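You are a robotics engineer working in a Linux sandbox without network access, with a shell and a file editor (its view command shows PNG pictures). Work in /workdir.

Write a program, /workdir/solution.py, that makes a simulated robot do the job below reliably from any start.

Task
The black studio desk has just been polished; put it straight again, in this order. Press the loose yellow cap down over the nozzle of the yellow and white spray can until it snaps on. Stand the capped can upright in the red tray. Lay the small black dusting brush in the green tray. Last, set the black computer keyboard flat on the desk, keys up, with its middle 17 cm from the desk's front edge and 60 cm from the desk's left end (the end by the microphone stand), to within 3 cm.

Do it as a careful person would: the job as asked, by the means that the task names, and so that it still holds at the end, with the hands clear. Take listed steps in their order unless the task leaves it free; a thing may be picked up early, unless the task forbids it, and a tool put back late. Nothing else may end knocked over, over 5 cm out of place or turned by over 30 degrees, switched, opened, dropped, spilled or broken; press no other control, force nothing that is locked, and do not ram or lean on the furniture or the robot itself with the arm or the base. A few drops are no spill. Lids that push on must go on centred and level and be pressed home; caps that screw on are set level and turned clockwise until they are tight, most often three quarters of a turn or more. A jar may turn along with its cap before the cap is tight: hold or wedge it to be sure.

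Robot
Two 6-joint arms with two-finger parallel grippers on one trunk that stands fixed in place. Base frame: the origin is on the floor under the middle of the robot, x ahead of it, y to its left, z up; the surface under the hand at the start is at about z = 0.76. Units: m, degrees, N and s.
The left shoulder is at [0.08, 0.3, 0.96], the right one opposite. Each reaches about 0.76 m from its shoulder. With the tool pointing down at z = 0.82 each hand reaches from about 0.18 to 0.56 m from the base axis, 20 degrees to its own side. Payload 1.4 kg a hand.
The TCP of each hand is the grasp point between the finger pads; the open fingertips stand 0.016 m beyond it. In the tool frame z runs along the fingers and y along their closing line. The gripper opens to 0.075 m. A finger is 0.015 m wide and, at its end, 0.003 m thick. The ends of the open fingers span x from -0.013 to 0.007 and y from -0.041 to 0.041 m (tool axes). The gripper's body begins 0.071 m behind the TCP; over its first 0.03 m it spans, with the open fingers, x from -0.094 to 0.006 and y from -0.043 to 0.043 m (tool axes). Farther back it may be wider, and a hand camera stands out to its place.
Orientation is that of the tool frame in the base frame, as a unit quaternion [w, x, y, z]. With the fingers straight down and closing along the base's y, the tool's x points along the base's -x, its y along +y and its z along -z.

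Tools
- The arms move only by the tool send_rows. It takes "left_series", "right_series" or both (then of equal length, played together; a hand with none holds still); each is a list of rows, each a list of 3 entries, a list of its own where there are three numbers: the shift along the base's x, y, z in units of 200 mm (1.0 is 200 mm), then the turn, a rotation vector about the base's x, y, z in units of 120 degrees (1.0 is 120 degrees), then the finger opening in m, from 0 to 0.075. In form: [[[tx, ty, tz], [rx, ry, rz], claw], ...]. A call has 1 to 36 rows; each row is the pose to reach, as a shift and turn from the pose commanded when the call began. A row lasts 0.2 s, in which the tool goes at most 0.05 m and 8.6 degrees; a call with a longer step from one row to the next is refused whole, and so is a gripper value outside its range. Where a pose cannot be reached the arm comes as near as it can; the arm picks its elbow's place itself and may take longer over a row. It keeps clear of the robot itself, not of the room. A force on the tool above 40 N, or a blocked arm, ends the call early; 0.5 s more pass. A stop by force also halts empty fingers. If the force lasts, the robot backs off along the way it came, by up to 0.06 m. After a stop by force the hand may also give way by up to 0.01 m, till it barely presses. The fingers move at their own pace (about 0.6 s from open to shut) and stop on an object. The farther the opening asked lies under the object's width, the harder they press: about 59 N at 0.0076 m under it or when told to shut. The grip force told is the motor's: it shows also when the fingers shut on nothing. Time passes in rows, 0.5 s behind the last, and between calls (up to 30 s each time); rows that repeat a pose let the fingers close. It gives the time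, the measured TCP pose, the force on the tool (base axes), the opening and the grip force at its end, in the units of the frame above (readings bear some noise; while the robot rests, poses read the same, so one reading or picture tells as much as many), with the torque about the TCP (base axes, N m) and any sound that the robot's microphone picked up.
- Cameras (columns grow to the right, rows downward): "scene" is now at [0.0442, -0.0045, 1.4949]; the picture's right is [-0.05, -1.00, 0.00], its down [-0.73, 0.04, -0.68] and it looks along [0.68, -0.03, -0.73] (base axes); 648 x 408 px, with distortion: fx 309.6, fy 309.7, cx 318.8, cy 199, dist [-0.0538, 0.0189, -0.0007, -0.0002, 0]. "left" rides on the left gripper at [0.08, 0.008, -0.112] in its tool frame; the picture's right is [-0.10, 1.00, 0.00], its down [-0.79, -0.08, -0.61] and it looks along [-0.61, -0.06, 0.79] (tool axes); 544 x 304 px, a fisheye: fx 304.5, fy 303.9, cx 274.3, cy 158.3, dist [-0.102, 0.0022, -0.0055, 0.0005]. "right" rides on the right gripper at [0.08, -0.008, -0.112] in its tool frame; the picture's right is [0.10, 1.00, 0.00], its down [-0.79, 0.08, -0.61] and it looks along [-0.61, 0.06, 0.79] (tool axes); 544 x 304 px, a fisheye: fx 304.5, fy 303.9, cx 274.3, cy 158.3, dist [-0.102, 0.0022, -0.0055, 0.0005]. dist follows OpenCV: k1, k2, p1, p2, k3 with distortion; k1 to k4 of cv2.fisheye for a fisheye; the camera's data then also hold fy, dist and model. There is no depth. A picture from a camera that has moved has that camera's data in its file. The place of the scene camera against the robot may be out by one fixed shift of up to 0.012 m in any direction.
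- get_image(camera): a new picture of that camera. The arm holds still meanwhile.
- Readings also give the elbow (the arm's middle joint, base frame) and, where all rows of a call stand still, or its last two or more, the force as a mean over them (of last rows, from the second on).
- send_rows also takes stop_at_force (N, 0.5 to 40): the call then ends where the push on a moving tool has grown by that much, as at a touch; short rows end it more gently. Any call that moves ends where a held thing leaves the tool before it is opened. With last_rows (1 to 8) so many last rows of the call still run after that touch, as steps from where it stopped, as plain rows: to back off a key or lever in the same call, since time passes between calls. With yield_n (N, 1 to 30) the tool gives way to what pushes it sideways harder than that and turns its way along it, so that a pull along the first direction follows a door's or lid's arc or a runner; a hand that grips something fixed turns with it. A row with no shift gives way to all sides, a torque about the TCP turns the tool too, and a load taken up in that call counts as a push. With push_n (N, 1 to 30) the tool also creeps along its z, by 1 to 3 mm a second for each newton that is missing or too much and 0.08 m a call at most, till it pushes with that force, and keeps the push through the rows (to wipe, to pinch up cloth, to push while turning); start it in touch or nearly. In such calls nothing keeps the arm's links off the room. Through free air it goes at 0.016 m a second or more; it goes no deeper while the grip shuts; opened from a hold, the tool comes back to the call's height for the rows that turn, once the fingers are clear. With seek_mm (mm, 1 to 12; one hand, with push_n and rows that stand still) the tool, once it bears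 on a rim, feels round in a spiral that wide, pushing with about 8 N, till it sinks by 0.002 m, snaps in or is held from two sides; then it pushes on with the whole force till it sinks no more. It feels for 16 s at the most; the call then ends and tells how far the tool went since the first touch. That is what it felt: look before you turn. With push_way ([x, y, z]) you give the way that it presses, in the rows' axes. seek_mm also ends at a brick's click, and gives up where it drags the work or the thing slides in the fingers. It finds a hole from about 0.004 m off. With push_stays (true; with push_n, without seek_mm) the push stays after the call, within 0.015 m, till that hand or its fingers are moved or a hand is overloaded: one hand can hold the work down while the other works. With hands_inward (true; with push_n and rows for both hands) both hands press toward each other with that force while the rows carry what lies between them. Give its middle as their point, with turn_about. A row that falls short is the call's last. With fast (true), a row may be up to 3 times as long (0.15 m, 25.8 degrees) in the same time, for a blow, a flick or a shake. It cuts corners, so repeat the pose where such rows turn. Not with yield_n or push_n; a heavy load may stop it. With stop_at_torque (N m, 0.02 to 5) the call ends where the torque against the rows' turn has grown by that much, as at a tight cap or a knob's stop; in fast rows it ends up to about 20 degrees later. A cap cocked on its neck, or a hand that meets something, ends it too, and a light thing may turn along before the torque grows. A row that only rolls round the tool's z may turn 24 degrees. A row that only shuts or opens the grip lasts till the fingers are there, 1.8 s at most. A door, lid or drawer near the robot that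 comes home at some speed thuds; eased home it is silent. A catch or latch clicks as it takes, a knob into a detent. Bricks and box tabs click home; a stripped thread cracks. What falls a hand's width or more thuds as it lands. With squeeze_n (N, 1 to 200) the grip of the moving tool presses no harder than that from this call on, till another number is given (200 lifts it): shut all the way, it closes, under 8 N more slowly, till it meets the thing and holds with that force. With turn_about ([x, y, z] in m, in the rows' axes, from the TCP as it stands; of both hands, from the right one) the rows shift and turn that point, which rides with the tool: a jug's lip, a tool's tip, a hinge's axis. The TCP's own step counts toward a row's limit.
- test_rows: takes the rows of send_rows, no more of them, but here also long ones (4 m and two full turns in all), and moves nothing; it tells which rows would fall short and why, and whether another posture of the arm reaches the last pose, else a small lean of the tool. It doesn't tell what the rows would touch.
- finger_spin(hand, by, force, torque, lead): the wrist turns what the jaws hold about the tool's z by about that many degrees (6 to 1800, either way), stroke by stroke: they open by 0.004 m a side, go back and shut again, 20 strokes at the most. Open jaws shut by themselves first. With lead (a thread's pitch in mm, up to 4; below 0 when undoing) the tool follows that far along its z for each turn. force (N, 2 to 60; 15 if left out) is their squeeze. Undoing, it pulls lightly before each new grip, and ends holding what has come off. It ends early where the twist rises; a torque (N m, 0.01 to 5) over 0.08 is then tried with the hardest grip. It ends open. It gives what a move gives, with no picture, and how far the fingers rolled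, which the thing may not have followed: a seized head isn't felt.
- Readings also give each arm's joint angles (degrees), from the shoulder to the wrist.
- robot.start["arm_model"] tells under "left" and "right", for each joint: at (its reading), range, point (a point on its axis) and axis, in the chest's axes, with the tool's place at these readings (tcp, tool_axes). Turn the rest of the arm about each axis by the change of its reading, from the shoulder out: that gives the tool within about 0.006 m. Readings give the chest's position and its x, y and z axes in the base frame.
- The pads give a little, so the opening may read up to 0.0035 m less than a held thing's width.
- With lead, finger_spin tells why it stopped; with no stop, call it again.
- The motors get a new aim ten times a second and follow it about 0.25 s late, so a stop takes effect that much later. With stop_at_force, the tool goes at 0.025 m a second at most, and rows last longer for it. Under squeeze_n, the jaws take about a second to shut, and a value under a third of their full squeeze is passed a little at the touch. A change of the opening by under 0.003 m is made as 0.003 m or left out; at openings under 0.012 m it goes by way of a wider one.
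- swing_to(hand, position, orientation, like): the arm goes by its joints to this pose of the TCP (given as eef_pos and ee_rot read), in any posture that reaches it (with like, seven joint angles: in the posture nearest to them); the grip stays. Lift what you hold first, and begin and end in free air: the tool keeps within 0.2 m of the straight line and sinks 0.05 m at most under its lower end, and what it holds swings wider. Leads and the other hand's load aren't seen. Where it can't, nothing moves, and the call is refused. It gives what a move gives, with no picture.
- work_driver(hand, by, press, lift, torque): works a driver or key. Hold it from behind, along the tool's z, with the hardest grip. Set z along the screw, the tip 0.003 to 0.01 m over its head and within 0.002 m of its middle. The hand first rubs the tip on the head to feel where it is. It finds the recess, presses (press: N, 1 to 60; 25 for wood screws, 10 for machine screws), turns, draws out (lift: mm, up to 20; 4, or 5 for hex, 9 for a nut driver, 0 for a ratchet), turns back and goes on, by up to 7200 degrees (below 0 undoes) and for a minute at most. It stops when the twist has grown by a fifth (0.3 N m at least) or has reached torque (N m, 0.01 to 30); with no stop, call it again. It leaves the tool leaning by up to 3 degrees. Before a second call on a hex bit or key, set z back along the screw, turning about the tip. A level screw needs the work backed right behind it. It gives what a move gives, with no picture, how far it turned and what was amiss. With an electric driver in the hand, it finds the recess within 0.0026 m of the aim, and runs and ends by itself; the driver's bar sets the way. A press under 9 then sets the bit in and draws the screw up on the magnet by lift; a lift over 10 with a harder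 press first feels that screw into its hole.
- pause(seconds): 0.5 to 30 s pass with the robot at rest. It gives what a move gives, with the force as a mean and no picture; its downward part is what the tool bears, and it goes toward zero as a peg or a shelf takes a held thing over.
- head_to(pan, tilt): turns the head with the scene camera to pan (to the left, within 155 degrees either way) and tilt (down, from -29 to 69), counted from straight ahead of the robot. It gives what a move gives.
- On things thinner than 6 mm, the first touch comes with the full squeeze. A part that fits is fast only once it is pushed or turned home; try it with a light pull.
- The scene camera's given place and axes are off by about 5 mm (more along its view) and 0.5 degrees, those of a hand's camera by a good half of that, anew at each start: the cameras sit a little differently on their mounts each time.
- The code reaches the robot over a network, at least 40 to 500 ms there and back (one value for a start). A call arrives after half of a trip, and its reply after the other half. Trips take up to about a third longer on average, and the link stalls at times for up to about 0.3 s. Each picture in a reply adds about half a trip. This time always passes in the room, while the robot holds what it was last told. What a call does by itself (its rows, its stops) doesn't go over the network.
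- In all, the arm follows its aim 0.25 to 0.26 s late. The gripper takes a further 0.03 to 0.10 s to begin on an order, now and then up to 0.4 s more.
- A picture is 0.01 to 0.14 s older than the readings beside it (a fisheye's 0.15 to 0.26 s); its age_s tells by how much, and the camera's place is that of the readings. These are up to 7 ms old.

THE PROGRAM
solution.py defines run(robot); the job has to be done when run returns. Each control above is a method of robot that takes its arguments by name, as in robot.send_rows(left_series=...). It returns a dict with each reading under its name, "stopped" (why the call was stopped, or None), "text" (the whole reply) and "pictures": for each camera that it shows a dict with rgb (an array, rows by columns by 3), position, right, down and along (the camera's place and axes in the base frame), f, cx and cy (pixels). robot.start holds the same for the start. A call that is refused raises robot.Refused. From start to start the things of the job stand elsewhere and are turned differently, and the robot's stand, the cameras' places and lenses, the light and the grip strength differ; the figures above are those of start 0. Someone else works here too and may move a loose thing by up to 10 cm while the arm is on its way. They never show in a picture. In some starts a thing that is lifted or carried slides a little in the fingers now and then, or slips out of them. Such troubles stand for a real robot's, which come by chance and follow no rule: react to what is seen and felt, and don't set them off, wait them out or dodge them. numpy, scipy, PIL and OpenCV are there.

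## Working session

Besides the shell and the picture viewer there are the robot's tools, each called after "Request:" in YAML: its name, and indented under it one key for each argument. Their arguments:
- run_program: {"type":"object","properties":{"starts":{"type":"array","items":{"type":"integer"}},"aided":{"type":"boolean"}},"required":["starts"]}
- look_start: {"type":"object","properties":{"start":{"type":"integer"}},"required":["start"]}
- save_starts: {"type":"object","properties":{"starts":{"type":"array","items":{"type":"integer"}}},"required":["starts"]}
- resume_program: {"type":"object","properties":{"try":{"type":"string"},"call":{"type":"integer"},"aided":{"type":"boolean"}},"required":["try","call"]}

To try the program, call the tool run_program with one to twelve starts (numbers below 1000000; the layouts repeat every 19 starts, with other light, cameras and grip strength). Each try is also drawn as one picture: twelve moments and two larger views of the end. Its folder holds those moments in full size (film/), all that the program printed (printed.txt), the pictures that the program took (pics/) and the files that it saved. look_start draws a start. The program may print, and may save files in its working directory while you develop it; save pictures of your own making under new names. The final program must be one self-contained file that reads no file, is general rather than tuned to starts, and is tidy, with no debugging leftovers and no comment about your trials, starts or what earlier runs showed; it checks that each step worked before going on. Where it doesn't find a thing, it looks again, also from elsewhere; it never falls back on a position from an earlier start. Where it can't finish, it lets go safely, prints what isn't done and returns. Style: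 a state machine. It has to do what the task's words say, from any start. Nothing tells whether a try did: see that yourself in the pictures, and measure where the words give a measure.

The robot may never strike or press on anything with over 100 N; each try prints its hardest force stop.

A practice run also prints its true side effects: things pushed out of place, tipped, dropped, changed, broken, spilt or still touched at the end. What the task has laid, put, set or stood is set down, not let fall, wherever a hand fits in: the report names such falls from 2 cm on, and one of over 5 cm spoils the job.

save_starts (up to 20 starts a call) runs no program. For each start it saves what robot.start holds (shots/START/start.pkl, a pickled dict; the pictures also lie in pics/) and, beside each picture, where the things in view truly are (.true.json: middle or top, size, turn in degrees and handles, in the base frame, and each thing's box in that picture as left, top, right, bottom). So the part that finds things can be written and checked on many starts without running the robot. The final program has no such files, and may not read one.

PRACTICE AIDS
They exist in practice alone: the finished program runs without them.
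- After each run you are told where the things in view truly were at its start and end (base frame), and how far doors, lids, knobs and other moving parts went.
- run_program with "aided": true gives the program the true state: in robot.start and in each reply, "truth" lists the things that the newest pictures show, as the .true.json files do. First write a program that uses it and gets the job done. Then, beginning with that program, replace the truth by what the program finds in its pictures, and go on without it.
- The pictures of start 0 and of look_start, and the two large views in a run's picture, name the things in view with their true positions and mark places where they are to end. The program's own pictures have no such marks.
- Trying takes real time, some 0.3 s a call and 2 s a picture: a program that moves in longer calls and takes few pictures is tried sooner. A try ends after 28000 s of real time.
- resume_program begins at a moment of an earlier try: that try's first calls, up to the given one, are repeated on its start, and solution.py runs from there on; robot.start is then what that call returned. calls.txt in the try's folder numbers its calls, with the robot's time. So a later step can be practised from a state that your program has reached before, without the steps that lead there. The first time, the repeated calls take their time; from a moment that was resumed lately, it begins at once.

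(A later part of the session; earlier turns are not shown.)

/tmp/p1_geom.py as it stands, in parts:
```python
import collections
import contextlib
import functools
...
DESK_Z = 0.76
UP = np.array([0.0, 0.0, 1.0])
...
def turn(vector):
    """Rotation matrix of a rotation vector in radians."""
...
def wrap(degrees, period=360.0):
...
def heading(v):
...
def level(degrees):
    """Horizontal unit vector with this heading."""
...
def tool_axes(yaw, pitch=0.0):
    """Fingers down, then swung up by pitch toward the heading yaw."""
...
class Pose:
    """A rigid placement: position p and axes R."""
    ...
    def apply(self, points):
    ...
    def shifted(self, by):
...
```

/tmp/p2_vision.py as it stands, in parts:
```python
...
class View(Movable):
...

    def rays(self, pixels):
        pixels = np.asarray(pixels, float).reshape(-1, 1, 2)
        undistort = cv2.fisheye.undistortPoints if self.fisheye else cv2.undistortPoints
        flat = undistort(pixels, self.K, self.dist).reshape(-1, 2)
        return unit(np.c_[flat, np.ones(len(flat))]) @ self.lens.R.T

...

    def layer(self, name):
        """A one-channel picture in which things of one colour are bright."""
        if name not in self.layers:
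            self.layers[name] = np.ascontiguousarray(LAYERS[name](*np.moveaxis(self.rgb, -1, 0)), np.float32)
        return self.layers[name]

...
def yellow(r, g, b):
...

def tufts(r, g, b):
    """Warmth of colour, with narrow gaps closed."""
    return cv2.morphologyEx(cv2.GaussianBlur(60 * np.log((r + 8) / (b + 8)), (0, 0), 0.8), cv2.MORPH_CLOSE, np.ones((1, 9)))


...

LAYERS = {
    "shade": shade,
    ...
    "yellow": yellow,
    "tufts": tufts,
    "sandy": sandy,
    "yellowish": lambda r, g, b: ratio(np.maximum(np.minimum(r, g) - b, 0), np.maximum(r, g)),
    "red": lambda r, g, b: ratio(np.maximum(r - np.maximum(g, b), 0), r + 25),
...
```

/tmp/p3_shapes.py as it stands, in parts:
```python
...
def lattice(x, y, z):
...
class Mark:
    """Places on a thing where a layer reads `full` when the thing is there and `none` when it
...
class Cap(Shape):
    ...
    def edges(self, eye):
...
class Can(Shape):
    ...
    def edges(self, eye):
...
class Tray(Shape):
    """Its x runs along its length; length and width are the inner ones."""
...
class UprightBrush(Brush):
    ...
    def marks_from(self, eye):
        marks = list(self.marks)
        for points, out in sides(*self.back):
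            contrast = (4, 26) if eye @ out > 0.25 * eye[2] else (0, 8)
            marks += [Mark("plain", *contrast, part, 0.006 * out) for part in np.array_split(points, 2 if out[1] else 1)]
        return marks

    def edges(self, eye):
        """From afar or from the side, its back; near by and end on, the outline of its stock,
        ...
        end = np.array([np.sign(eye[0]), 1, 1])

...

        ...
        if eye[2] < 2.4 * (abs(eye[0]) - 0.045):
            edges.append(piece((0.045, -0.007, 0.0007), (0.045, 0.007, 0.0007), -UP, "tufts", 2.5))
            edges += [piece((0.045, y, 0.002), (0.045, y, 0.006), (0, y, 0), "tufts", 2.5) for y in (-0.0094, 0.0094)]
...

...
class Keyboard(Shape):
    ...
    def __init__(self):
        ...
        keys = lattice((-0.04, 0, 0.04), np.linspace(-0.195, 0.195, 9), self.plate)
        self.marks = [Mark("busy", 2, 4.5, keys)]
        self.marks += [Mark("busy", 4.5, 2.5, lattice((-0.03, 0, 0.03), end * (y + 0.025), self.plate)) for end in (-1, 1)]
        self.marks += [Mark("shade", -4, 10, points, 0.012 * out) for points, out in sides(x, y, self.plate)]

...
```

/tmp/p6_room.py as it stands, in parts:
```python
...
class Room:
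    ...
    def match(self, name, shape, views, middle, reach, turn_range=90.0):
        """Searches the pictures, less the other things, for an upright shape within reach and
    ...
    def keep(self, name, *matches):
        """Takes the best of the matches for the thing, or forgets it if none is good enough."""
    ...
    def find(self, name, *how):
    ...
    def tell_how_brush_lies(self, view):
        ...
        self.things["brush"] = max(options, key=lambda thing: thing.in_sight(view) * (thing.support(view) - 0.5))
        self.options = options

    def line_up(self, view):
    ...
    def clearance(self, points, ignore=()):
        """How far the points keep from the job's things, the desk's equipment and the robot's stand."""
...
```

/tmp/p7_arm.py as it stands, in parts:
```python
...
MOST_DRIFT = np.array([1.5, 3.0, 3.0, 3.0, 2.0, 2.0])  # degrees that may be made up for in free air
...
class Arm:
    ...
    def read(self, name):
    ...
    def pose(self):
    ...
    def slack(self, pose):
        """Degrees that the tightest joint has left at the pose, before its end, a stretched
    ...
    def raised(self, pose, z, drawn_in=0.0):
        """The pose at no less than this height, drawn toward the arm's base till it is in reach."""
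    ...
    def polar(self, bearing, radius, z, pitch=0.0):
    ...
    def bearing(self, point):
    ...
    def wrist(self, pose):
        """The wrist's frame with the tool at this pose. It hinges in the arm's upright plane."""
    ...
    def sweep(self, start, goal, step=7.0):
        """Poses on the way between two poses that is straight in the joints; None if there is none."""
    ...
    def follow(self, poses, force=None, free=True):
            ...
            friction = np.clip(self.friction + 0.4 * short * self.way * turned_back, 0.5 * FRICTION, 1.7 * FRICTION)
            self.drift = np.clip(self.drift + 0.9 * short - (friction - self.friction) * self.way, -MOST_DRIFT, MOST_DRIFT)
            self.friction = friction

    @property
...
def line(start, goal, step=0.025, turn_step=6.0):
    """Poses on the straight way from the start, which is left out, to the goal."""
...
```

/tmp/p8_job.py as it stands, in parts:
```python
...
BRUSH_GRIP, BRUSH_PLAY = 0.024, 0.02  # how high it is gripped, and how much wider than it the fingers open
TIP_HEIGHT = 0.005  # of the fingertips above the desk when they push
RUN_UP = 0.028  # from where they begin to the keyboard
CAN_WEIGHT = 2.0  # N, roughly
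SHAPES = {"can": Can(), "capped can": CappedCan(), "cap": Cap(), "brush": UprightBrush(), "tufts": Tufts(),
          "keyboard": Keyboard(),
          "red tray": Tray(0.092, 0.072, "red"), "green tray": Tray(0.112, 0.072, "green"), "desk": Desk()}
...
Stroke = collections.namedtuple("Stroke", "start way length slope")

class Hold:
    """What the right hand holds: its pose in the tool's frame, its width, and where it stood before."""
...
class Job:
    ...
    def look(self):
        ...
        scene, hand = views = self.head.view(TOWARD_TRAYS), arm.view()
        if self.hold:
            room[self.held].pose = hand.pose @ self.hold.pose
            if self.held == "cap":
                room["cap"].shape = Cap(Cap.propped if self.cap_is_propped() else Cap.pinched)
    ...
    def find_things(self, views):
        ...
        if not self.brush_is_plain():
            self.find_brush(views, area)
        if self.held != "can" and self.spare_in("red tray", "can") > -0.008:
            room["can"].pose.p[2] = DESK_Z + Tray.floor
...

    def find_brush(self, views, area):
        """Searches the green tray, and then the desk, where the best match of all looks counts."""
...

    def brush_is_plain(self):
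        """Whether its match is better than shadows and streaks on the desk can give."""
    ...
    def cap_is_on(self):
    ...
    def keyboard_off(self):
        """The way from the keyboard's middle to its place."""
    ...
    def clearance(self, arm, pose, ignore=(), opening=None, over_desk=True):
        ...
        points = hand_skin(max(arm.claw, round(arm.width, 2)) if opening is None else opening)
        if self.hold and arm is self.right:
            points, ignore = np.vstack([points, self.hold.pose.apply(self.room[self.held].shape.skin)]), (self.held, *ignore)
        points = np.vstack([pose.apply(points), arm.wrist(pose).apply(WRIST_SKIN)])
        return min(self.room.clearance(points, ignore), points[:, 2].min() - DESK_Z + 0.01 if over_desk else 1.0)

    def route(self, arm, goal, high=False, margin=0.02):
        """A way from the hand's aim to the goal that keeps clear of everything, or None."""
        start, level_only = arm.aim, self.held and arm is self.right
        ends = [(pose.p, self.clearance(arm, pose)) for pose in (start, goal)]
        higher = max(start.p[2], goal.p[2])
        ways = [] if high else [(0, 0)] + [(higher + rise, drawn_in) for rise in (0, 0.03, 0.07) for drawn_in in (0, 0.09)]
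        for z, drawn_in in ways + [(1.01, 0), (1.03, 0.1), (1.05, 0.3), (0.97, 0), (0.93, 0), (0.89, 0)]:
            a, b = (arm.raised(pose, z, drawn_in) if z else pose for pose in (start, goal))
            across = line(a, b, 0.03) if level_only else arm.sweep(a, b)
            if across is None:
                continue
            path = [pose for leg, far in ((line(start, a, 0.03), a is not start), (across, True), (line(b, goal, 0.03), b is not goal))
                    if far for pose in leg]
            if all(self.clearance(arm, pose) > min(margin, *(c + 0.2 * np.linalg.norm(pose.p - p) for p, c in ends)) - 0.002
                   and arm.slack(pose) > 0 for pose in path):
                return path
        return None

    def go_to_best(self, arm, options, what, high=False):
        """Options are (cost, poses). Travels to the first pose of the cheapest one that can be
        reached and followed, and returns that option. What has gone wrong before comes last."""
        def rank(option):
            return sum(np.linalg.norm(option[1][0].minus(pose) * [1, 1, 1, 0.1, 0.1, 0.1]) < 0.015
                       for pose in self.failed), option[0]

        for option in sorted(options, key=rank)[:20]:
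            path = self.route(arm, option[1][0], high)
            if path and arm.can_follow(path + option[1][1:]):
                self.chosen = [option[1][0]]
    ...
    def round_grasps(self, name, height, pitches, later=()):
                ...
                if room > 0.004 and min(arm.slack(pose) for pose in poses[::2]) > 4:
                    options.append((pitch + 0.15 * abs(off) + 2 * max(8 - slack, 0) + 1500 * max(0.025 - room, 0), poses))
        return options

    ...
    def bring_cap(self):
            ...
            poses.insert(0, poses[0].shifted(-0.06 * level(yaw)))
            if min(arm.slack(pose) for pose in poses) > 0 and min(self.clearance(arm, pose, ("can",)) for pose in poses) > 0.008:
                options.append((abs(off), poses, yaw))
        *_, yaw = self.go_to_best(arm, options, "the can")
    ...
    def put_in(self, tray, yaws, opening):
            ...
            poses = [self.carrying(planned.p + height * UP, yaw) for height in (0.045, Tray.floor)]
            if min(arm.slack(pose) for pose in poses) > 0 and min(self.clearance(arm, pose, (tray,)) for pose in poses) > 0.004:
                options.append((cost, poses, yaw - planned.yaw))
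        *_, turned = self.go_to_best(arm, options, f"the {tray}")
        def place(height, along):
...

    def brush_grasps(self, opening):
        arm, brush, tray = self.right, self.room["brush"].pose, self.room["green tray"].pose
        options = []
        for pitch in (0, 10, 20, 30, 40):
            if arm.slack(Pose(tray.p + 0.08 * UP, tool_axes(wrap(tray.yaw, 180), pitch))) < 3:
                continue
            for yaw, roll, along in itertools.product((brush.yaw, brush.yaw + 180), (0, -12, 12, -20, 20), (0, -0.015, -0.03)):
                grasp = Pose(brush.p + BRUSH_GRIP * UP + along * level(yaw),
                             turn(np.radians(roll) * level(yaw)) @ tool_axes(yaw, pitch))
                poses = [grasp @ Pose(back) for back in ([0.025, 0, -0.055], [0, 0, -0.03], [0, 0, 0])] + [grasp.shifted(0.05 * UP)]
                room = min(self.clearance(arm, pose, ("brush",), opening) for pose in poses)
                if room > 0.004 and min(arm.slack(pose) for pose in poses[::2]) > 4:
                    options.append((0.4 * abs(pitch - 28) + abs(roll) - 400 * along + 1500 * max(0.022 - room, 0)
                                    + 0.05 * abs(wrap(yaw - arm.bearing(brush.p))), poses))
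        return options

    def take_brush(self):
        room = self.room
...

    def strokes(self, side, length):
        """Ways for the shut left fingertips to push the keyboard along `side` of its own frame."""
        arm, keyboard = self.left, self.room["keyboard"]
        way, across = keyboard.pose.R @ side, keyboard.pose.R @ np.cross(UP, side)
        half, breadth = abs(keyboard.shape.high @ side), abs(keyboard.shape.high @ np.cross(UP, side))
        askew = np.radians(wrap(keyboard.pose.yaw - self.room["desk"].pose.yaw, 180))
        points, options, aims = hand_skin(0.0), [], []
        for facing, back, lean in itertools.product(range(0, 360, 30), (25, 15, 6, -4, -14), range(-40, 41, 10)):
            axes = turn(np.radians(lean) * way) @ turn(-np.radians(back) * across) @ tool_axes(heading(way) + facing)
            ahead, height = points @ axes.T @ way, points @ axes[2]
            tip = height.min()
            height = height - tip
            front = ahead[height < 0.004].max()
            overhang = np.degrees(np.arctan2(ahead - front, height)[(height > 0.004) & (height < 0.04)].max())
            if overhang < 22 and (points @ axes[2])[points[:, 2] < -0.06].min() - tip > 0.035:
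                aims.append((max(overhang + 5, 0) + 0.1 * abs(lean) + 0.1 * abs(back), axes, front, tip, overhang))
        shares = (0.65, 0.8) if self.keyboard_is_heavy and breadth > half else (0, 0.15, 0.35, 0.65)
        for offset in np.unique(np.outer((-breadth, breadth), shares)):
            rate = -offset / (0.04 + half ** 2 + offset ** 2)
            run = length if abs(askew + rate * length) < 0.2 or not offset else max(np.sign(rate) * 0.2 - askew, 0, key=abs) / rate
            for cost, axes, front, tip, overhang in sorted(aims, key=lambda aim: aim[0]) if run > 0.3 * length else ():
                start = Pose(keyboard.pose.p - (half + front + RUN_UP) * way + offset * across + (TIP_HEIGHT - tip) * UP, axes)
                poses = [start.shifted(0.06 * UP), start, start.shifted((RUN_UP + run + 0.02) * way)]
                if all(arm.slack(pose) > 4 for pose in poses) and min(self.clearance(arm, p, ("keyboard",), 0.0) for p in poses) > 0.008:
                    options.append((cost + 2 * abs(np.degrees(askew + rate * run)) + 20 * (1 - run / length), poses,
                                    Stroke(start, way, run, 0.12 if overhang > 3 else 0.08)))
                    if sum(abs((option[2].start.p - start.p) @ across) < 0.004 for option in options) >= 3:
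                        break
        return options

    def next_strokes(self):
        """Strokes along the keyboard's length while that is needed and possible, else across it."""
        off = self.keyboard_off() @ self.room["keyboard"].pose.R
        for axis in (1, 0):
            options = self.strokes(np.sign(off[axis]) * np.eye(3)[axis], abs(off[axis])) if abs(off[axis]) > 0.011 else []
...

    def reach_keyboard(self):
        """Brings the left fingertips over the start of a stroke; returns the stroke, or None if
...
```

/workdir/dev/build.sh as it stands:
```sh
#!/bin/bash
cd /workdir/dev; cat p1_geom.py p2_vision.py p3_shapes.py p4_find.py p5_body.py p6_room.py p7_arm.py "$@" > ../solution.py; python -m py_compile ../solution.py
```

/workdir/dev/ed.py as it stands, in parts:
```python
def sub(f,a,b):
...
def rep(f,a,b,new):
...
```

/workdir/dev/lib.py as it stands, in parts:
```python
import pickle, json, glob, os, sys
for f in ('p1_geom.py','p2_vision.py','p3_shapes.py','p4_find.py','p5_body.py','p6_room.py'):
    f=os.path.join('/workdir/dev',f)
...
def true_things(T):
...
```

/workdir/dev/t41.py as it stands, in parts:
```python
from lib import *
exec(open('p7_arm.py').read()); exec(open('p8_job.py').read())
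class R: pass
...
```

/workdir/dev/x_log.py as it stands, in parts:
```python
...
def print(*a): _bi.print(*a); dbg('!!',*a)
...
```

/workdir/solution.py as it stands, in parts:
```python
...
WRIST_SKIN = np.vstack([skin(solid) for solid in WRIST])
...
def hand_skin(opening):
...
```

```bash
cd /workdir/dev && cat > e_tmp.py <<'E'
from ed import *
sub('p1_geom.py','import collections\n','''"""Puts the studio desk straight: caps the spray can, stands it in the red tray, lays the brush in
the green tray, and pushes the keyboard to its place.

Things are found by searching the pictures for their shapes, and measured by fitting the shapes'
edges. The same fit corrects the cameras, and with them the right hand's true pose. The right hand
does the fine work by sight; the left one pushes the keyboard. `Job` is the state machine.
Units are metres, degrees and newtons unless said otherwise.
"""
import collections
''')
f='p2_vision.py'
rep(f,'    def rays(self, pixels):','    def layer(self, name):','')
rep(f,'def tufts(r, g, b):','LAYERS = {','''def gaps_closed(picture, size):
    return cv2.morphologyEx(cv2.GaussianBlur(picture, (0, 0), 0.8), cv2.MORPH_CLOSE, np.ones(size))


''')
sub(f,'''    "tufts": tufts,
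    "sandy": sandy,
''','''    "warm": lambda r, g, b: gaps_closed(60 * np.log((r + 8) / (b + 8)), (1, 9)),
    "sandy": lambda r, g, b: gaps_closed(yellow(r, g, b), (5, 5)),
''')
f='p3_shapes.py'
s=open(f).read().replace('"tufts", 2.5','"warm", 2.5'); open(f,'w').write(s)
sub(f,'''            marks += [Mark("plain", *contrast, part, 0.006 * out) for part in np.array_split(points, 2 if out[1] else 1)]
''','''            parts = np.array_split(points, 2 if out[1] else 1)
            marks += [Mark("plain", *contrast, part, 0.006 * out) for part in parts]
''')
sub(f,'''        self.marks = [Mark("busy", 2, 4.5, keys)]
        self.marks += [Mark("busy", 4.5, 2.5, lattice((-0.03, 0, 0.03), end * (y + 0.025), self.plate)) for end in (-1, 1)]
''','''        beyond = [lattice((-0.03, 0, 0.03), end * (y + 0.025), self.plate) for end in (-1, 1)]
        self.marks = [Mark("busy", 2, 4.5, keys)] + [Mark("busy", 4.5, 2.5, points) for points in beyond]
''')
sub('p6_room.py','        self.options = options\n','')
sub('p7_arm.py','''            self.drift = np.clip(self.drift + 0.9 * short - (friction - self.friction) * self.way, -MOST_DRIFT, MOST_DRIFT)
            self.friction = friction
''','''            drift = self.drift + 0.9 * short - (friction - self.friction) * self.way
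            self.drift, self.friction = np.clip(drift, -MOST_DRIFT, MOST_DRIFT), friction
''')
f='p8_job.py'
sub(f,'            self.find_brush(views, area)\n','            self.find_brush(views)\n')
rep(f,'    def find_brush(self, views, area):','    def brush_is_plain','''    def find_brush(self, views):
        """Searches the green tray, and then the desk, where the best match of all looks counts."""
        room = self.room
        matches = [room["brush"]] if "brush" in room else []
        tray = room["green tray"].pose.shifted(Tray.floor * UP) if "green tray" in room else None
        if tray and room.find("brush", SHAPES["brush"], views, tray, 0.024, 32.0):
            room["brush"].merit = 1.0
            return
        area = room["desk"].pose @ Pose([0.145, -1.03, 0]), (0.14, 0.32)
        matches += [room.match("brush", SHAPES[kind], views, *area) for kind in ("brush", "tufts")]
        room.keep("brush", *matches)

''')
rep(f,'        if self.hold and arm is self.right:\n            points, ignore','    def go_to_best','''        if self.hold and arm is self.right:
            points = np.vstack([points, self.hold.pose.apply(self.room[self.held].shape.skin)])
            ignore = (self.held, *ignore)
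        points = np.vstack([pose.apply(points), arm.wrist(pose).apply(WRIST_SKIN)])
        return min(self.room.clearance(points, ignore), points[:, 2].min() - DESK_Z + 0.01 if over_desk else 1.0)

    def has_room(self, arm, poses, slack, margin, working_on, opening=None):
        """Whether the hand reaches the poses with this slack, and keeps this margin from other things."""
        return all(arm.slack(pose) > slack for pose in poses) and all(
            self.clearance(arm, pose, (working_on,), opening) > margin for pose in poses)

    def route(self, arm, goal, high=False):
        """A way from the hand's aim to the goal that keeps clear of everything, or None.
        The ways tried are the direct one, and then ever higher ones, some drawn toward the base."""
        start, level_only = arm.aim, self.held and arm is self.right
        ends = [(pose.p, self.clearance(arm, pose)) for pose in (start, goal)]

        def is_clear(pose):
            margin = min(0.02, *(there + 0.2 * np.linalg.norm(pose.p - end) for end, there in ends))
            return self.clearance(arm, pose) > margin - 0.002 and arm.slack(pose) > 0

        low = itertools.product(max(start.p[2], goal.p[2]) + np.array([0, 0.03, 0.07]), (0, 0.09))
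        ways = [] if high else [(None, 0), *low]
        for z, drawn_in in ways + [(1.01, 0), (1.03, 0.1), (1.05, 0.3), (0.97, 0), (0.93, 0), (0.89, 0)]:
            a, b = (arm.raised(pose, z, drawn_in) if z else pose for pose in (start, goal))
            path = line(a, b, 0.03) if level_only else arm.sweep(a, b)
            if path and z:
                path = line(start, a, 0.03) + path + line(b, goal, 0.03)
            if path and all(map(is_clear, path)):
                return path
        return None

''')
sub(f,'''        if self.hold:
            return {"cap": "bring_cap", "can": "stand_can" if self.cap_is_on() else "put_down", "brush": "lay_brush"}[self.held]
''','''        if self.held == "can":
            return "stand_can" if self.cap_is_on() else "put_down"
        if self.hold:
            return "bring_cap" if self.held == "cap" else "lay_brush"
''')
sub(f,'''                    options.append((pitch + 0.15 * abs(off) + 2 * max(8 - slack, 0) + 1500 * max(0.025 - room, 0), poses))
''','''                    cost = pitch + 0.15 * abs(off) + 2 * max(8 - slack, 0) + 1500 * max(0.025 - room, 0)
                    options.append((cost, poses))
''')
sub(f,'''            if min(arm.slack(pose) for pose in poses) > 0 and min(self.clearance(arm, pose, ("can",)) for pose in poses) > 0.008:
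''','''            if self.has_room(arm, poses, 0, 0.008, "can"):
''')
sub(f,'''            if min(arm.slack(pose) for pose in poses) > 0 and min(self.clearance(arm, pose, (tray,)) for pose in poses) > 0.004:
''','''            if self.has_room(arm, poses, 0, 0.004, tray):
''')
rep(f,'    def brush_grasps(self, opening):','    def take_brush','''    def brush_grasps(self, opening):
        """Ways to take the brush from either end, at pitches that also reach the green tray."""
        arm, brush, tray = self.right, self.room["brush"].pose, self.room["green tray"].pose
        pitches = [pitch for pitch in (0, 10, 20, 30, 40)
                   if arm.slack(Pose(tray.p + 0.08 * UP, tool_axes(wrap(tray.yaw, 180), pitch))) >= 3]
        ends, rolls, options = (brush.yaw, brush.yaw + 180), (0, -12, 12, -20, 20), []
        for pitch, yaw, roll, along in itertools.product(pitches, ends, rolls, (0, -0.015, -0.03)):
            grasp = Pose(brush.p + BRUSH_GRIP * UP + along * level(yaw),
                         turn(np.radians(roll) * level(yaw)) @ tool_axes(yaw, pitch))
            poses = [grasp @ Pose([0.025, 0, -0.055]), grasp @ Pose([0, 0, -0.03]), grasp, grasp.shifted(0.05 * UP)]
            room = min(self.clearance(arm, pose, ("brush",), opening) for pose in poses)
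            if room > 0.004 and min(arm.slack(pose) for pose in poses[::2]) > 4:
                options.append((0.4 * abs(pitch - 28) + abs(roll) - 400 * along + 1500 * max(0.022 - room, 0)
                                + 0.05 * abs(wrap(yaw - arm.bearing(brush.p))), poses))
        return options

''')
rep(f,'    def strokes(self, side, length):','    def reach_keyboard','''    def strokes(self, side, length):
        """Ways for the shut left fingertips to push the keyboard along `side` of its own frame.
        A push off its middle turns it, and is cut short before it would be too far askew."""
        arm, keyboard = self.left, self.room["keyboard"]
        way, across = keyboard.pose.R @ side, keyboard.pose.R @ np.cross(UP, side)
        half, breadth = abs(keyboard.shape.high @ side), abs(keyboard.shape.high @ np.cross(UP, side))
        askew = np.radians(wrap(keyboard.pose.yaw - self.room["desk"].pose.yaw, 180))
        shares = (0.65, 0.8) if self.keyboard_is_heavy and breadth > half else (0, 0.15, 0.35, 0.65)
        postures, options = pushing_postures(way), []
        for offset in np.unique(np.outer((-breadth, breadth), shares)):
            rate, run, found = -offset / (0.04 + half ** 2 + offset ** 2), length, []
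            if offset and abs(askew + rate * length) >= MOST_ASKEW:
                run = (np.sign(rate) * MOST_ASKEW - askew) / rate
            tips = keyboard.pose.p - (half + RUN_UP) * way + offset * across + TIP_HEIGHT * UP
            for cost, posture, slope in postures if run > 0.3 * length else ():
                start = posture.shifted(tips)
                poses = [start.shifted(0.06 * UP), start, start.shifted((RUN_UP + run + 0.02) * way)]
                if len(found) < 3 and self.has_room(arm, poses, 4, 0.008, "keyboard", 0.0):
                    cost += 2 * abs(np.degrees(askew + rate * run)) + 20 * (1 - run / length)
                    found.append((cost, poses, Stroke(start, way, run, slope)))
            options += found
        return options

    def next_strokes(self):
        """Strokes along the keyboard's length while that is needed and possible, else across it."""
        off = self.keyboard_off() @ self.room["keyboard"].pose.R
        for axis in (1, 0):
            if abs(off[axis]) > 0.011:
                options = self.strokes(np.sign(off[axis]) * np.eye(3)[axis], abs(off[axis]))
                if options:
                    return options
        return []

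''')
sub(f,'''class Hold:''','''def pushing_postures(way):
    """Poses of the shut hand, with its fingertips at the origin, in which they alone would meet a
    low thing that lies along `way`. Each comes with its cost and with how steeply to bear down."""
    points, postures = hand_skin(0.0), []
    for facing, back, lean in itertools.product(range(0, 360, 30), (25, 15, 6, -4, -14), range(-40, 41, 10)):
        tilt = turn(np.radians(lean) * way) @ turn(-np.radians(back) * np.cross(UP, way))
        axes = tilt @ tool_axes(heading(way) + facing)
        ahead, height = points @ axes.T @ way, points @ axes[2]
        tip = height.min()
        height = height - tip
        front = ahead[height < 0.004].max()
        overhang = np.degrees(np.arctan2(ahead - front, height)[(height > 0.004) & (height < 0.04)].max())
        if overhang < 22 and height[points[:, 2] < -0.06].min() > 0.035:
            cost = max(overhang + 5, 0) + 0.1 * abs(lean) + 0.1 * abs(back)
            postures.append((cost, Pose(-front * way - tip * UP, axes), 0.12 if overhang > 3 else 0.08))
    return sorted(postures, key=lambda posture: posture[0])


class Hold:''')
sub(f,'CAN_WEIGHT =','MOST_ASKEW = 0.2  # radians by which pushes may turn it\nCAN_WEIGHT =')
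E
python e_tmp.py && ./build.sh p8_job.py && awk 'length>120{print FILENAME": "FNR}' ../solution.py; grep -n "at_height\|\.rays(" lib.py rp_lib.py rp.py | head -3
cat > t90.py <<'E'
import sys,os,pickle,glob,json
import numpy as np
def load(d):
    ns={}
    exec(''.join(open(f'{d}/{p}').read() for p in sorted(os.listdir(d)) if p[0]=='p' and p[1].isdigit() and p.endswith('.py')),ns); return ns
from lib import true_things
class R: pass
def job(ns,s):
    r=R(); r.start=pickle.load(open(f'/workdir/shots/{s}/start.pkl','rb')); j=ns['Job'](r); P=ns['Pose']
    T=json.load(open(glob.glob(f'/workdir/shots/{s}/pics/*scene*.true.json')[0]))['things']; t=true_things(T)
    for k,n in dict(corner='desk',red='red tray',green='green tray',can='can',brush='brush',keyboard='keyboard').items():
        p=P(t[k].p,t[k].R)
        if k=='keyboard': p=P(p.p,ns['about_z'](p.yaw+90))
        j.room.things[n]=ns['Thing'](ns['SHAPES'][n],p)
    return j
A,B=load('bak35'),load('.')
for s in (0,3,8,13):
    out=[]
    for ns in (A,B):
        j=job(ns,s); st=j.next_strokes(); g=j.brush_grasps(0.048); best=min(g,key=lambda o:o[0]); r=j.route(j.right,best[1][0]); r2=j.route(j.right,j.right.polar(-30,0.3,1.0),True)
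        out.append((len(st),round(sum(o[0]+o[2].length+o[2].slope+o[1][1].p.sum() for o in st),5),len(g),round(sum(o[0] for o in g),5),len(r),round(sum(p.p.sum() for p in r+r2),5)))
    print(s,out[0]==out[1],out[0],out[1])
E
timeout 550 python t90.py
```

```text
0 True (21, np.float64(463.43495), 75, np.float64(3006.44272), 10, np.float64(21.27842)) (21, np.float64(463.43495), 75, np.float64(3006.44272), 10, np.float64(21.27842))
3 True (21, np.float64(521.17098), 116, np.float64(5121.87369), 16, np.float64(26.24021)) (21, np.float64(521.17098), 116, np.float64(5121.87369), 16, np.float64(26.24021))
8 True (21, np.float64(145.50764), 42, np.float64(1738.3772), 8, np.float64(18.03966)) (21, np.float64(145.50764), 42, np.float64(1738.3772), 8, np.float64(18.03966))
13 True (21, np.float64(392.69793), 88, np.float64(3868.58137), 13, np.float64(23.09996)) (21, np.float64(392.69793), 88, np.float64(3868.58137), 13, np.float64(23.09996))
```

```bash
cd /workdir/dev && ./build.sh p8_job.py x_log.py x_dbg.py && mkdir -p bak39 && cp p[1-8]_*.py bak39/
```

```text
(no output)
```

Request:
run_program:
  starts: [77,78,79,80,81,82,83,84,85,86,87,88]

```text
start 77: the program ran to its end; ended at 308 s after 262 calls; force stops 0; side effects: none; picture: runs/039_start77/film.png
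truly, at the start (base frame, m): furniture polish can middle [0.481, -0.136, 0.857], turned 95.0 degrees; reject tray top [0.53, -0.23, 0.763], turned -90.0 degrees; dusting brush middle [0.336, -0.289, 0.777], turned -139.0 degrees; tested tray top [0.48, -0.35, 0.763], turned 0.0 degrees; computer keyboard middle [0.429, 0.331, 0.768], turned -91.0 degrees; studio desk middle [0.71, -0.622, 0.384], turned -90.0 degrees; right shift key middle [0.4, 0.287, 0.784], slid to -0.0 (shut 0.0, open 0.004); menu key middle [0.381, 0.297, 0.784], slid to -0.0 (shut 0.0, open 0.004); enter key middle [0.418, 0.282, 0.784], slid to -0.0 (shut 0.0, open 0.004); slash key middle [0.4, 0.322, 0.784], slid to -0.0 (shut 0.0, open 0.004); quote key middle [0.419, 0.312, 0.784], slid to -0.0 (shut 0.0, open 0.004); right control key middle [0.381, 0.273, 0.784], slid to -0.0 (shut 0.0, open 0.004); function key middle [0.381, 0.32, 0.784], slid to -0.0 (shut 0.0, open 0.004); close bracket key middle [0.437, 0.298, 0.784], slid to -0.0 (shut 0.0, open 0.004); semicolon key middle [0.419, 0.331, 0.784], slid to -0.0 (shut 0.0, open 0.004); backslash key middle [0.437, 0.275, 0.784], slid to -0.0 (shut 0.0, open 0.004)
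truly, at the end (base frame, m): furniture polish can middle [0.532, -0.232, 0.86], turned 95.0 degrees; reject tray top [0.53, -0.23, 0.763], turned -90.0 degrees; dusting brush middle [0.48, -0.351, 0.78], turned -179.0 degrees; tested tray top [0.48, -0.35, 0.763], turned 0.0 degrees; computer keyboard middle [0.471, 0.204, 0.768], turned -90.0 degrees; studio desk middle [0.71, -0.622, 0.384], turned -90.0 degrees; microfiber cloth middle [0.418, -0.552, 0.763], its own corners [[0.308, -0.459, 0.763], [0.324, -0.656, 0.763], [0.521, -0.641, 0.766], [0.506, -0.445, 0.763]], 100% lying open; tested tray middle [0.48, -0.35, 0.772], turned 0.0 degrees; lid middle [0.532, -0.232, 0.953], turned -101.0 degrees; metronome rod middle [0.56, -0.625, 0.877], turned to 0.0 degrees (shut 0.0, open 22.0); metronome middle [0.599, -0.625, 0.86], turned -90.0 degrees; wireless mouse middle [0.62, -0.4, 0.779], turned -90.0 degrees; reject tray middle [0.53, -0.23, 0.772], turned -90.0 degrees; charging plug middle [0.599, -0.253, 0.763], turned -100.0 degrees; control key middle [0.422, 0.402, 0.784], slid to -0.0 (shut 0.0, open 0.004)
truly, parts that move: right shift key slides from 0 (shut) to 4 (open) mm: -0 at the start, -0 to -0 on the way, -0 at the end; menu key slides from 0 (shut) to 4 (open) mm: -0 at the start, -0 to -0 on the way, -0 at the end; enter key slides from 0 (shut) to 4 (open) mm: -0 at the start, -0 to -0 on the way, -0 at the end; slash key slides from 0 (shut) to 4 (open) mm: -0 at the start, -0 to -0 on the way, -0 at the end; quote key slides from 0 (shut) to 4 (open) mm: -0 at the start, -0 to -0 on the way, -0 at the end; right control key slides from 0 (shut) to 4 (open) mm: -0 at the start, -0 to -0 on the way, -0 at the end; function key slides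 from 0 (shut) to 4 (open) mm: -0 at the start, -0 to -0 on the way, -0 at the end; close bracket key slides from 0 (shut) to 4 (open) mm: -0 at the start, -0 to -0 on the way, -0 at the end
The desk is put straight.

start 78: the program ran to its end; ended at 319 s after 260 calls; force stops 0; side effects: none; picture: runs/039_start78/film.png
truly, at the start (base frame, m): furniture polish can middle [0.415, -0.179, 0.857], turned 170.0 degrees; reject tray top [0.53, -0.23, 0.763], turned -90.0 degrees; dusting brush middle [0.349, -0.367, 0.777], turned -175.0 degrees; tested tray top [0.48, -0.35, 0.763], turned 0.0 degrees; computer keyboard middle [0.384, 0.269, 0.768], turned -91.0 degrees; studio desk middle [0.71, -0.622, 0.384], turned -90.0 degrees; o key middle [0.393, 0.292, 0.784], slid to -0.0 (shut 0.0, open 0.004); nine key middle [0.412, 0.301, 0.784], slid to -0.0 (shut 0.0, open 0.004); i key middle [0.393, 0.311, 0.784], slid to -0.0 (shut 0.0, open 0.004); zero key middle [0.411, 0.283, 0.784], slid to -0.0 (shut 0.0, open 0.004); eight key middle [0.412, 0.32, 0.784], slid to -0.0 (shut 0.0, open 0.004); k key middle [0.374, 0.307, 0.784], slid to -0.0 (shut 0.0, open 0.004); p key middle [0.393, 0.274, 0.784], slid to -0.0 (shut 0.0, open 0.004); l key middle [0.374, 0.288, 0.784], slid to -0.0 (shut 0.0, open 0.004); u key middle [0.393, 0.33, 0.784], slid to -0.0 (shut 0.0, open 0.004); j key middle [0.375, 0.325, 0.784], slid to -0.0 (shut 0.0, open 0.004)
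truly, at the end (base frame, m): furniture polish can middle [0.531, -0.229, 0.86], turned 174.0 degrees; reject tray top [0.53, -0.23, 0.763], turned -90.0 degrees; dusting brush middle [0.481, -0.349, 0.78], turned -179.0 degrees; tested tray top [0.48, -0.35, 0.763], turned 0.0 degrees; computer keyboard middle [0.468, 0.208, 0.768], turned -90.0 degrees; studio desk middle [0.71, -0.622, 0.384], turned -90.0 degrees; microfiber cloth middle [0.418, -0.552, 0.763], its own corners [[0.308, -0.459, 0.763], [0.324, -0.656, 0.763], [0.521, -0.641, 0.766], [0.506, -0.445, 0.763]], 100% lying open; tested tray middle [0.48, -0.35, 0.772], turned 0.0 degrees; lid middle [0.531, -0.229, 0.953], turned -99.0 degrees; metronome rod middle [0.56, -0.625, 0.877], turned to 0.0 degrees (shut 0.0, open 22.0); metronome middle [0.599, -0.625, 0.86], turned -90.0 degrees; wireless mouse middle [0.62, -0.4, 0.779], turned -90.0 degrees; reject tray middle [0.53, -0.23, 0.772], turned -90.0 degrees; charging plug middle [0.599, -0.253, 0.763], turned -100.0 degrees; control key middle [0.421, 0.406, 0.784], slid to -0.0 (shut 0.0, open 0.004); system key middle [0.421, 0.383, 0.784], slid to -0.0 (shut 0.0, open 0.004)
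truly, parts that move: o key slides from 0 (shut) to 4 (open) mm: -0 at the start, -0 to -0 on the way, -0 at the end; nine key slides from 0 (shut) to 4 (open) mm: -0 at the start, -0 to -0 on the way, -0 at the end; i key slides from 0 (shut) to 4 (open) mm: -0 at the start, -0 to -0 on the way, -0 at the end; zero key slides from 0 (shut) to 4 (open) mm: -0 at the start, -0 to -0 on the way, -0 at the end; eight key slides from 0 (shut) to 4 (open) mm: -0 at the start, -0 to -0 on the way, -0 at the end; k key slides from 0 (shut) to 4 (open) mm: -0 at the start, -0 to -0 on the way, -0 at the end; p key slides from 0 (shut) to 4 (open) mm: -0 at the start, -0 to -0 on the way, -0 at the end; l key slides from 0 (shut) to 4 (open) mm: -0 at the start, -0 to -0 on the way, -0 at the end
take_brush: the brush is not where it should be
The desk is put straight.

start 79: the program ran to its end; ended at 349 s after 255 calls; force stops 0; side effects: none; picture: runs/039_start79/film.png
truly, at the start (base frame, m): furniture polish can middle [0.544, -0.053, 0.857], turned 57.0 degrees; reject tray top [0.58, -0.18, 0.763], turned -90.0 degrees; dusting brush middle [0.394, -0.326, 0.777], turned -93.0 degrees; tested tray top [0.53, -0.3, 0.763], turned 0.0 degrees; computer keyboard middle [0.483, 0.425, 0.768], turned -91.0 degrees; studio desk middle [0.76, -0.572, 0.384], turned -90.0 degrees; right key middle [0.434, 0.304, 0.784], slid to -0.0 (shut 0.0, open 0.004); down key middle [0.434, 0.323, 0.784], slid to -0.0 (shut 0.0, open 0.004); keypad zero key middle [0.433, 0.271, 0.784], slid to -0.0 (shut 0.0, open 0.004); left key middle [0.434, 0.342, 0.784], slid to -0.0 (shut 0.0, open 0.004); keypad one key middle [0.452, 0.28, 0.784], slid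 to -0.0 (shut 0.0, open 0.004); up key middle [0.453, 0.323, 0.784], slid to -0.0 (shut 0.0, open 0.004); keypad two key middle [0.452, 0.262, 0.784], slid to -0.0 (shut 0.0, open 0.004); keypad period key middle [0.433, 0.243, 0.784], slid to -0.0 (shut 0.0, open 0.004); keypad four key middle [0.471, 0.28, 0.784], slid to -0.0 (shut 0.0, open 0.004); right control key middle [0.435, 0.367, 0.784], slid to -0.0 (shut 0.0, open 0.004)
truly, at the end (base frame, m): furniture polish can middle [0.582, -0.182, 0.86], turned 58.0 degrees; reject tray top [0.58, -0.18, 0.763], turned -90.0 degrees; dusting brush middle [0.53, -0.3, 0.78], turned 0.0 degrees; tested tray top [0.53, -0.3, 0.763], turned 0.0 degrees; computer keyboard middle [0.515, 0.262, 0.768], turned -92.0 degrees; studio desk middle [0.76, -0.572, 0.384], turned -90.0 degrees; microfiber cloth middle [0.468, -0.502, 0.763], its own corners [[0.358, -0.409, 0.763], [0.374, -0.606, 0.763], [0.571, -0.591, 0.766], [0.556, -0.395, 0.763]], 100% lying open; metronome weight middle [0.61, -0.575, 0.902], slid to 0.04 (shut 0.0, open 0.075); metronome rod middle [0.61, -0.575, 0.877], turned to 0.0 degrees (shut 0.0, open 22.0); tested tray middle [0.53, -0.3, 0.772], turned 0.0 degrees; lid middle [0.582, -0.182, 0.953], turned -96.0 degrees; metronome middle [0.649, -0.575, 0.86], turned -90.0 degrees; wireless mouse middle [0.67, -0.35, 0.779], turned -90.0 degrees; reject tray middle [0.58, -0.18, 0.772], turned -90.0 degrees; metronome winding key middle [0.66, -0.646, 0.79], turned to 0.0 degrees (shut 0.0, open 360.0)
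truly, parts that move: right key slides from 0 (shut) to 4 (open) mm: -0 at the start, -0 to -0 on the way, -0 at the end; down key slides from 0 (shut) to 4 (open) mm: -0 at the start, -0 to -0 on the way, -0 at the end; keypad zero key slides from 0 (shut) to 4 (open) mm: -0 at the start, -0 to -0 on the way, -0 at the end; left key slides from 0 (shut) to 4 (open) mm: -0 at the start, -0 to -0 on the way, -0 at the end; keypad one key slides from 0 (shut) to 4 (open) mm: -0 at the start, -0 to -0 on the way, -0 at the end; up key slides from 0 (shut) to 4 (open) mm: -0 at the start, -0 to -0 on the way, -0 at the end; keypad two key slides from 0 (shut) to 4 (open) mm: -0 at the start, -0 to -0 on the way, -0 at the end; keypad period key slides from 0 (shut) to 4 (open) mm: -0 at the start, -0 to -0 on the way, -0 at the end
The desk is put straight.

start 80: the program ran to its end; ended at 315 s after 265 calls; force stops 0; side effects: none; picture: runs/039_start80/film.png
truly, at the start (base frame, m): furniture polish can middle [0.474, -0.115, 0.857], turned 51.0 degrees; reject tray top [0.48, -0.23, 0.763], turned -90.0 degrees; dusting brush middle [0.295, -0.258, 0.777], turned 131.0 degrees; tested tray top [0.43, -0.35, 0.763], turned 0.0 degrees; computer keyboard middle [0.393, 0.314, 0.768], turned -91.0 degrees; studio desk middle [0.66, -0.622, 0.384], turned -90.0 degrees; open bracket key middle [0.401, 0.3, 0.784], slid to -0.0 (shut 0.0, open 0.004); quote key middle [0.383, 0.295, 0.784], slid to -0.0 (shut 0.0, open 0.004); p key middle [0.402, 0.319, 0.784], slid to -0.0 (shut 0.0, open 0.004); semicolon key middle [0.383, 0.314, 0.784], slid to -0.0 (shut 0.0, open 0.004); close bracket key middle [0.401, 0.281, 0.784], slid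 to -0.0 (shut 0.0, open 0.004); minus key middle [0.42, 0.309, 0.784], slid to -0.0 (shut 0.0, open 0.004); equals key middle [0.42, 0.29, 0.784], slid to -0.0 (shut 0.0, open 0.004); slash key middle [0.364, 0.305, 0.784], slid to -0.0 (shut 0.0, open 0.004); l key middle [0.383, 0.333, 0.784], slid to -0.0 (shut 0.0, open 0.004); zero key middle [0.42, 0.328, 0.784], slid to -0.0 (shut 0.0, open 0.004)
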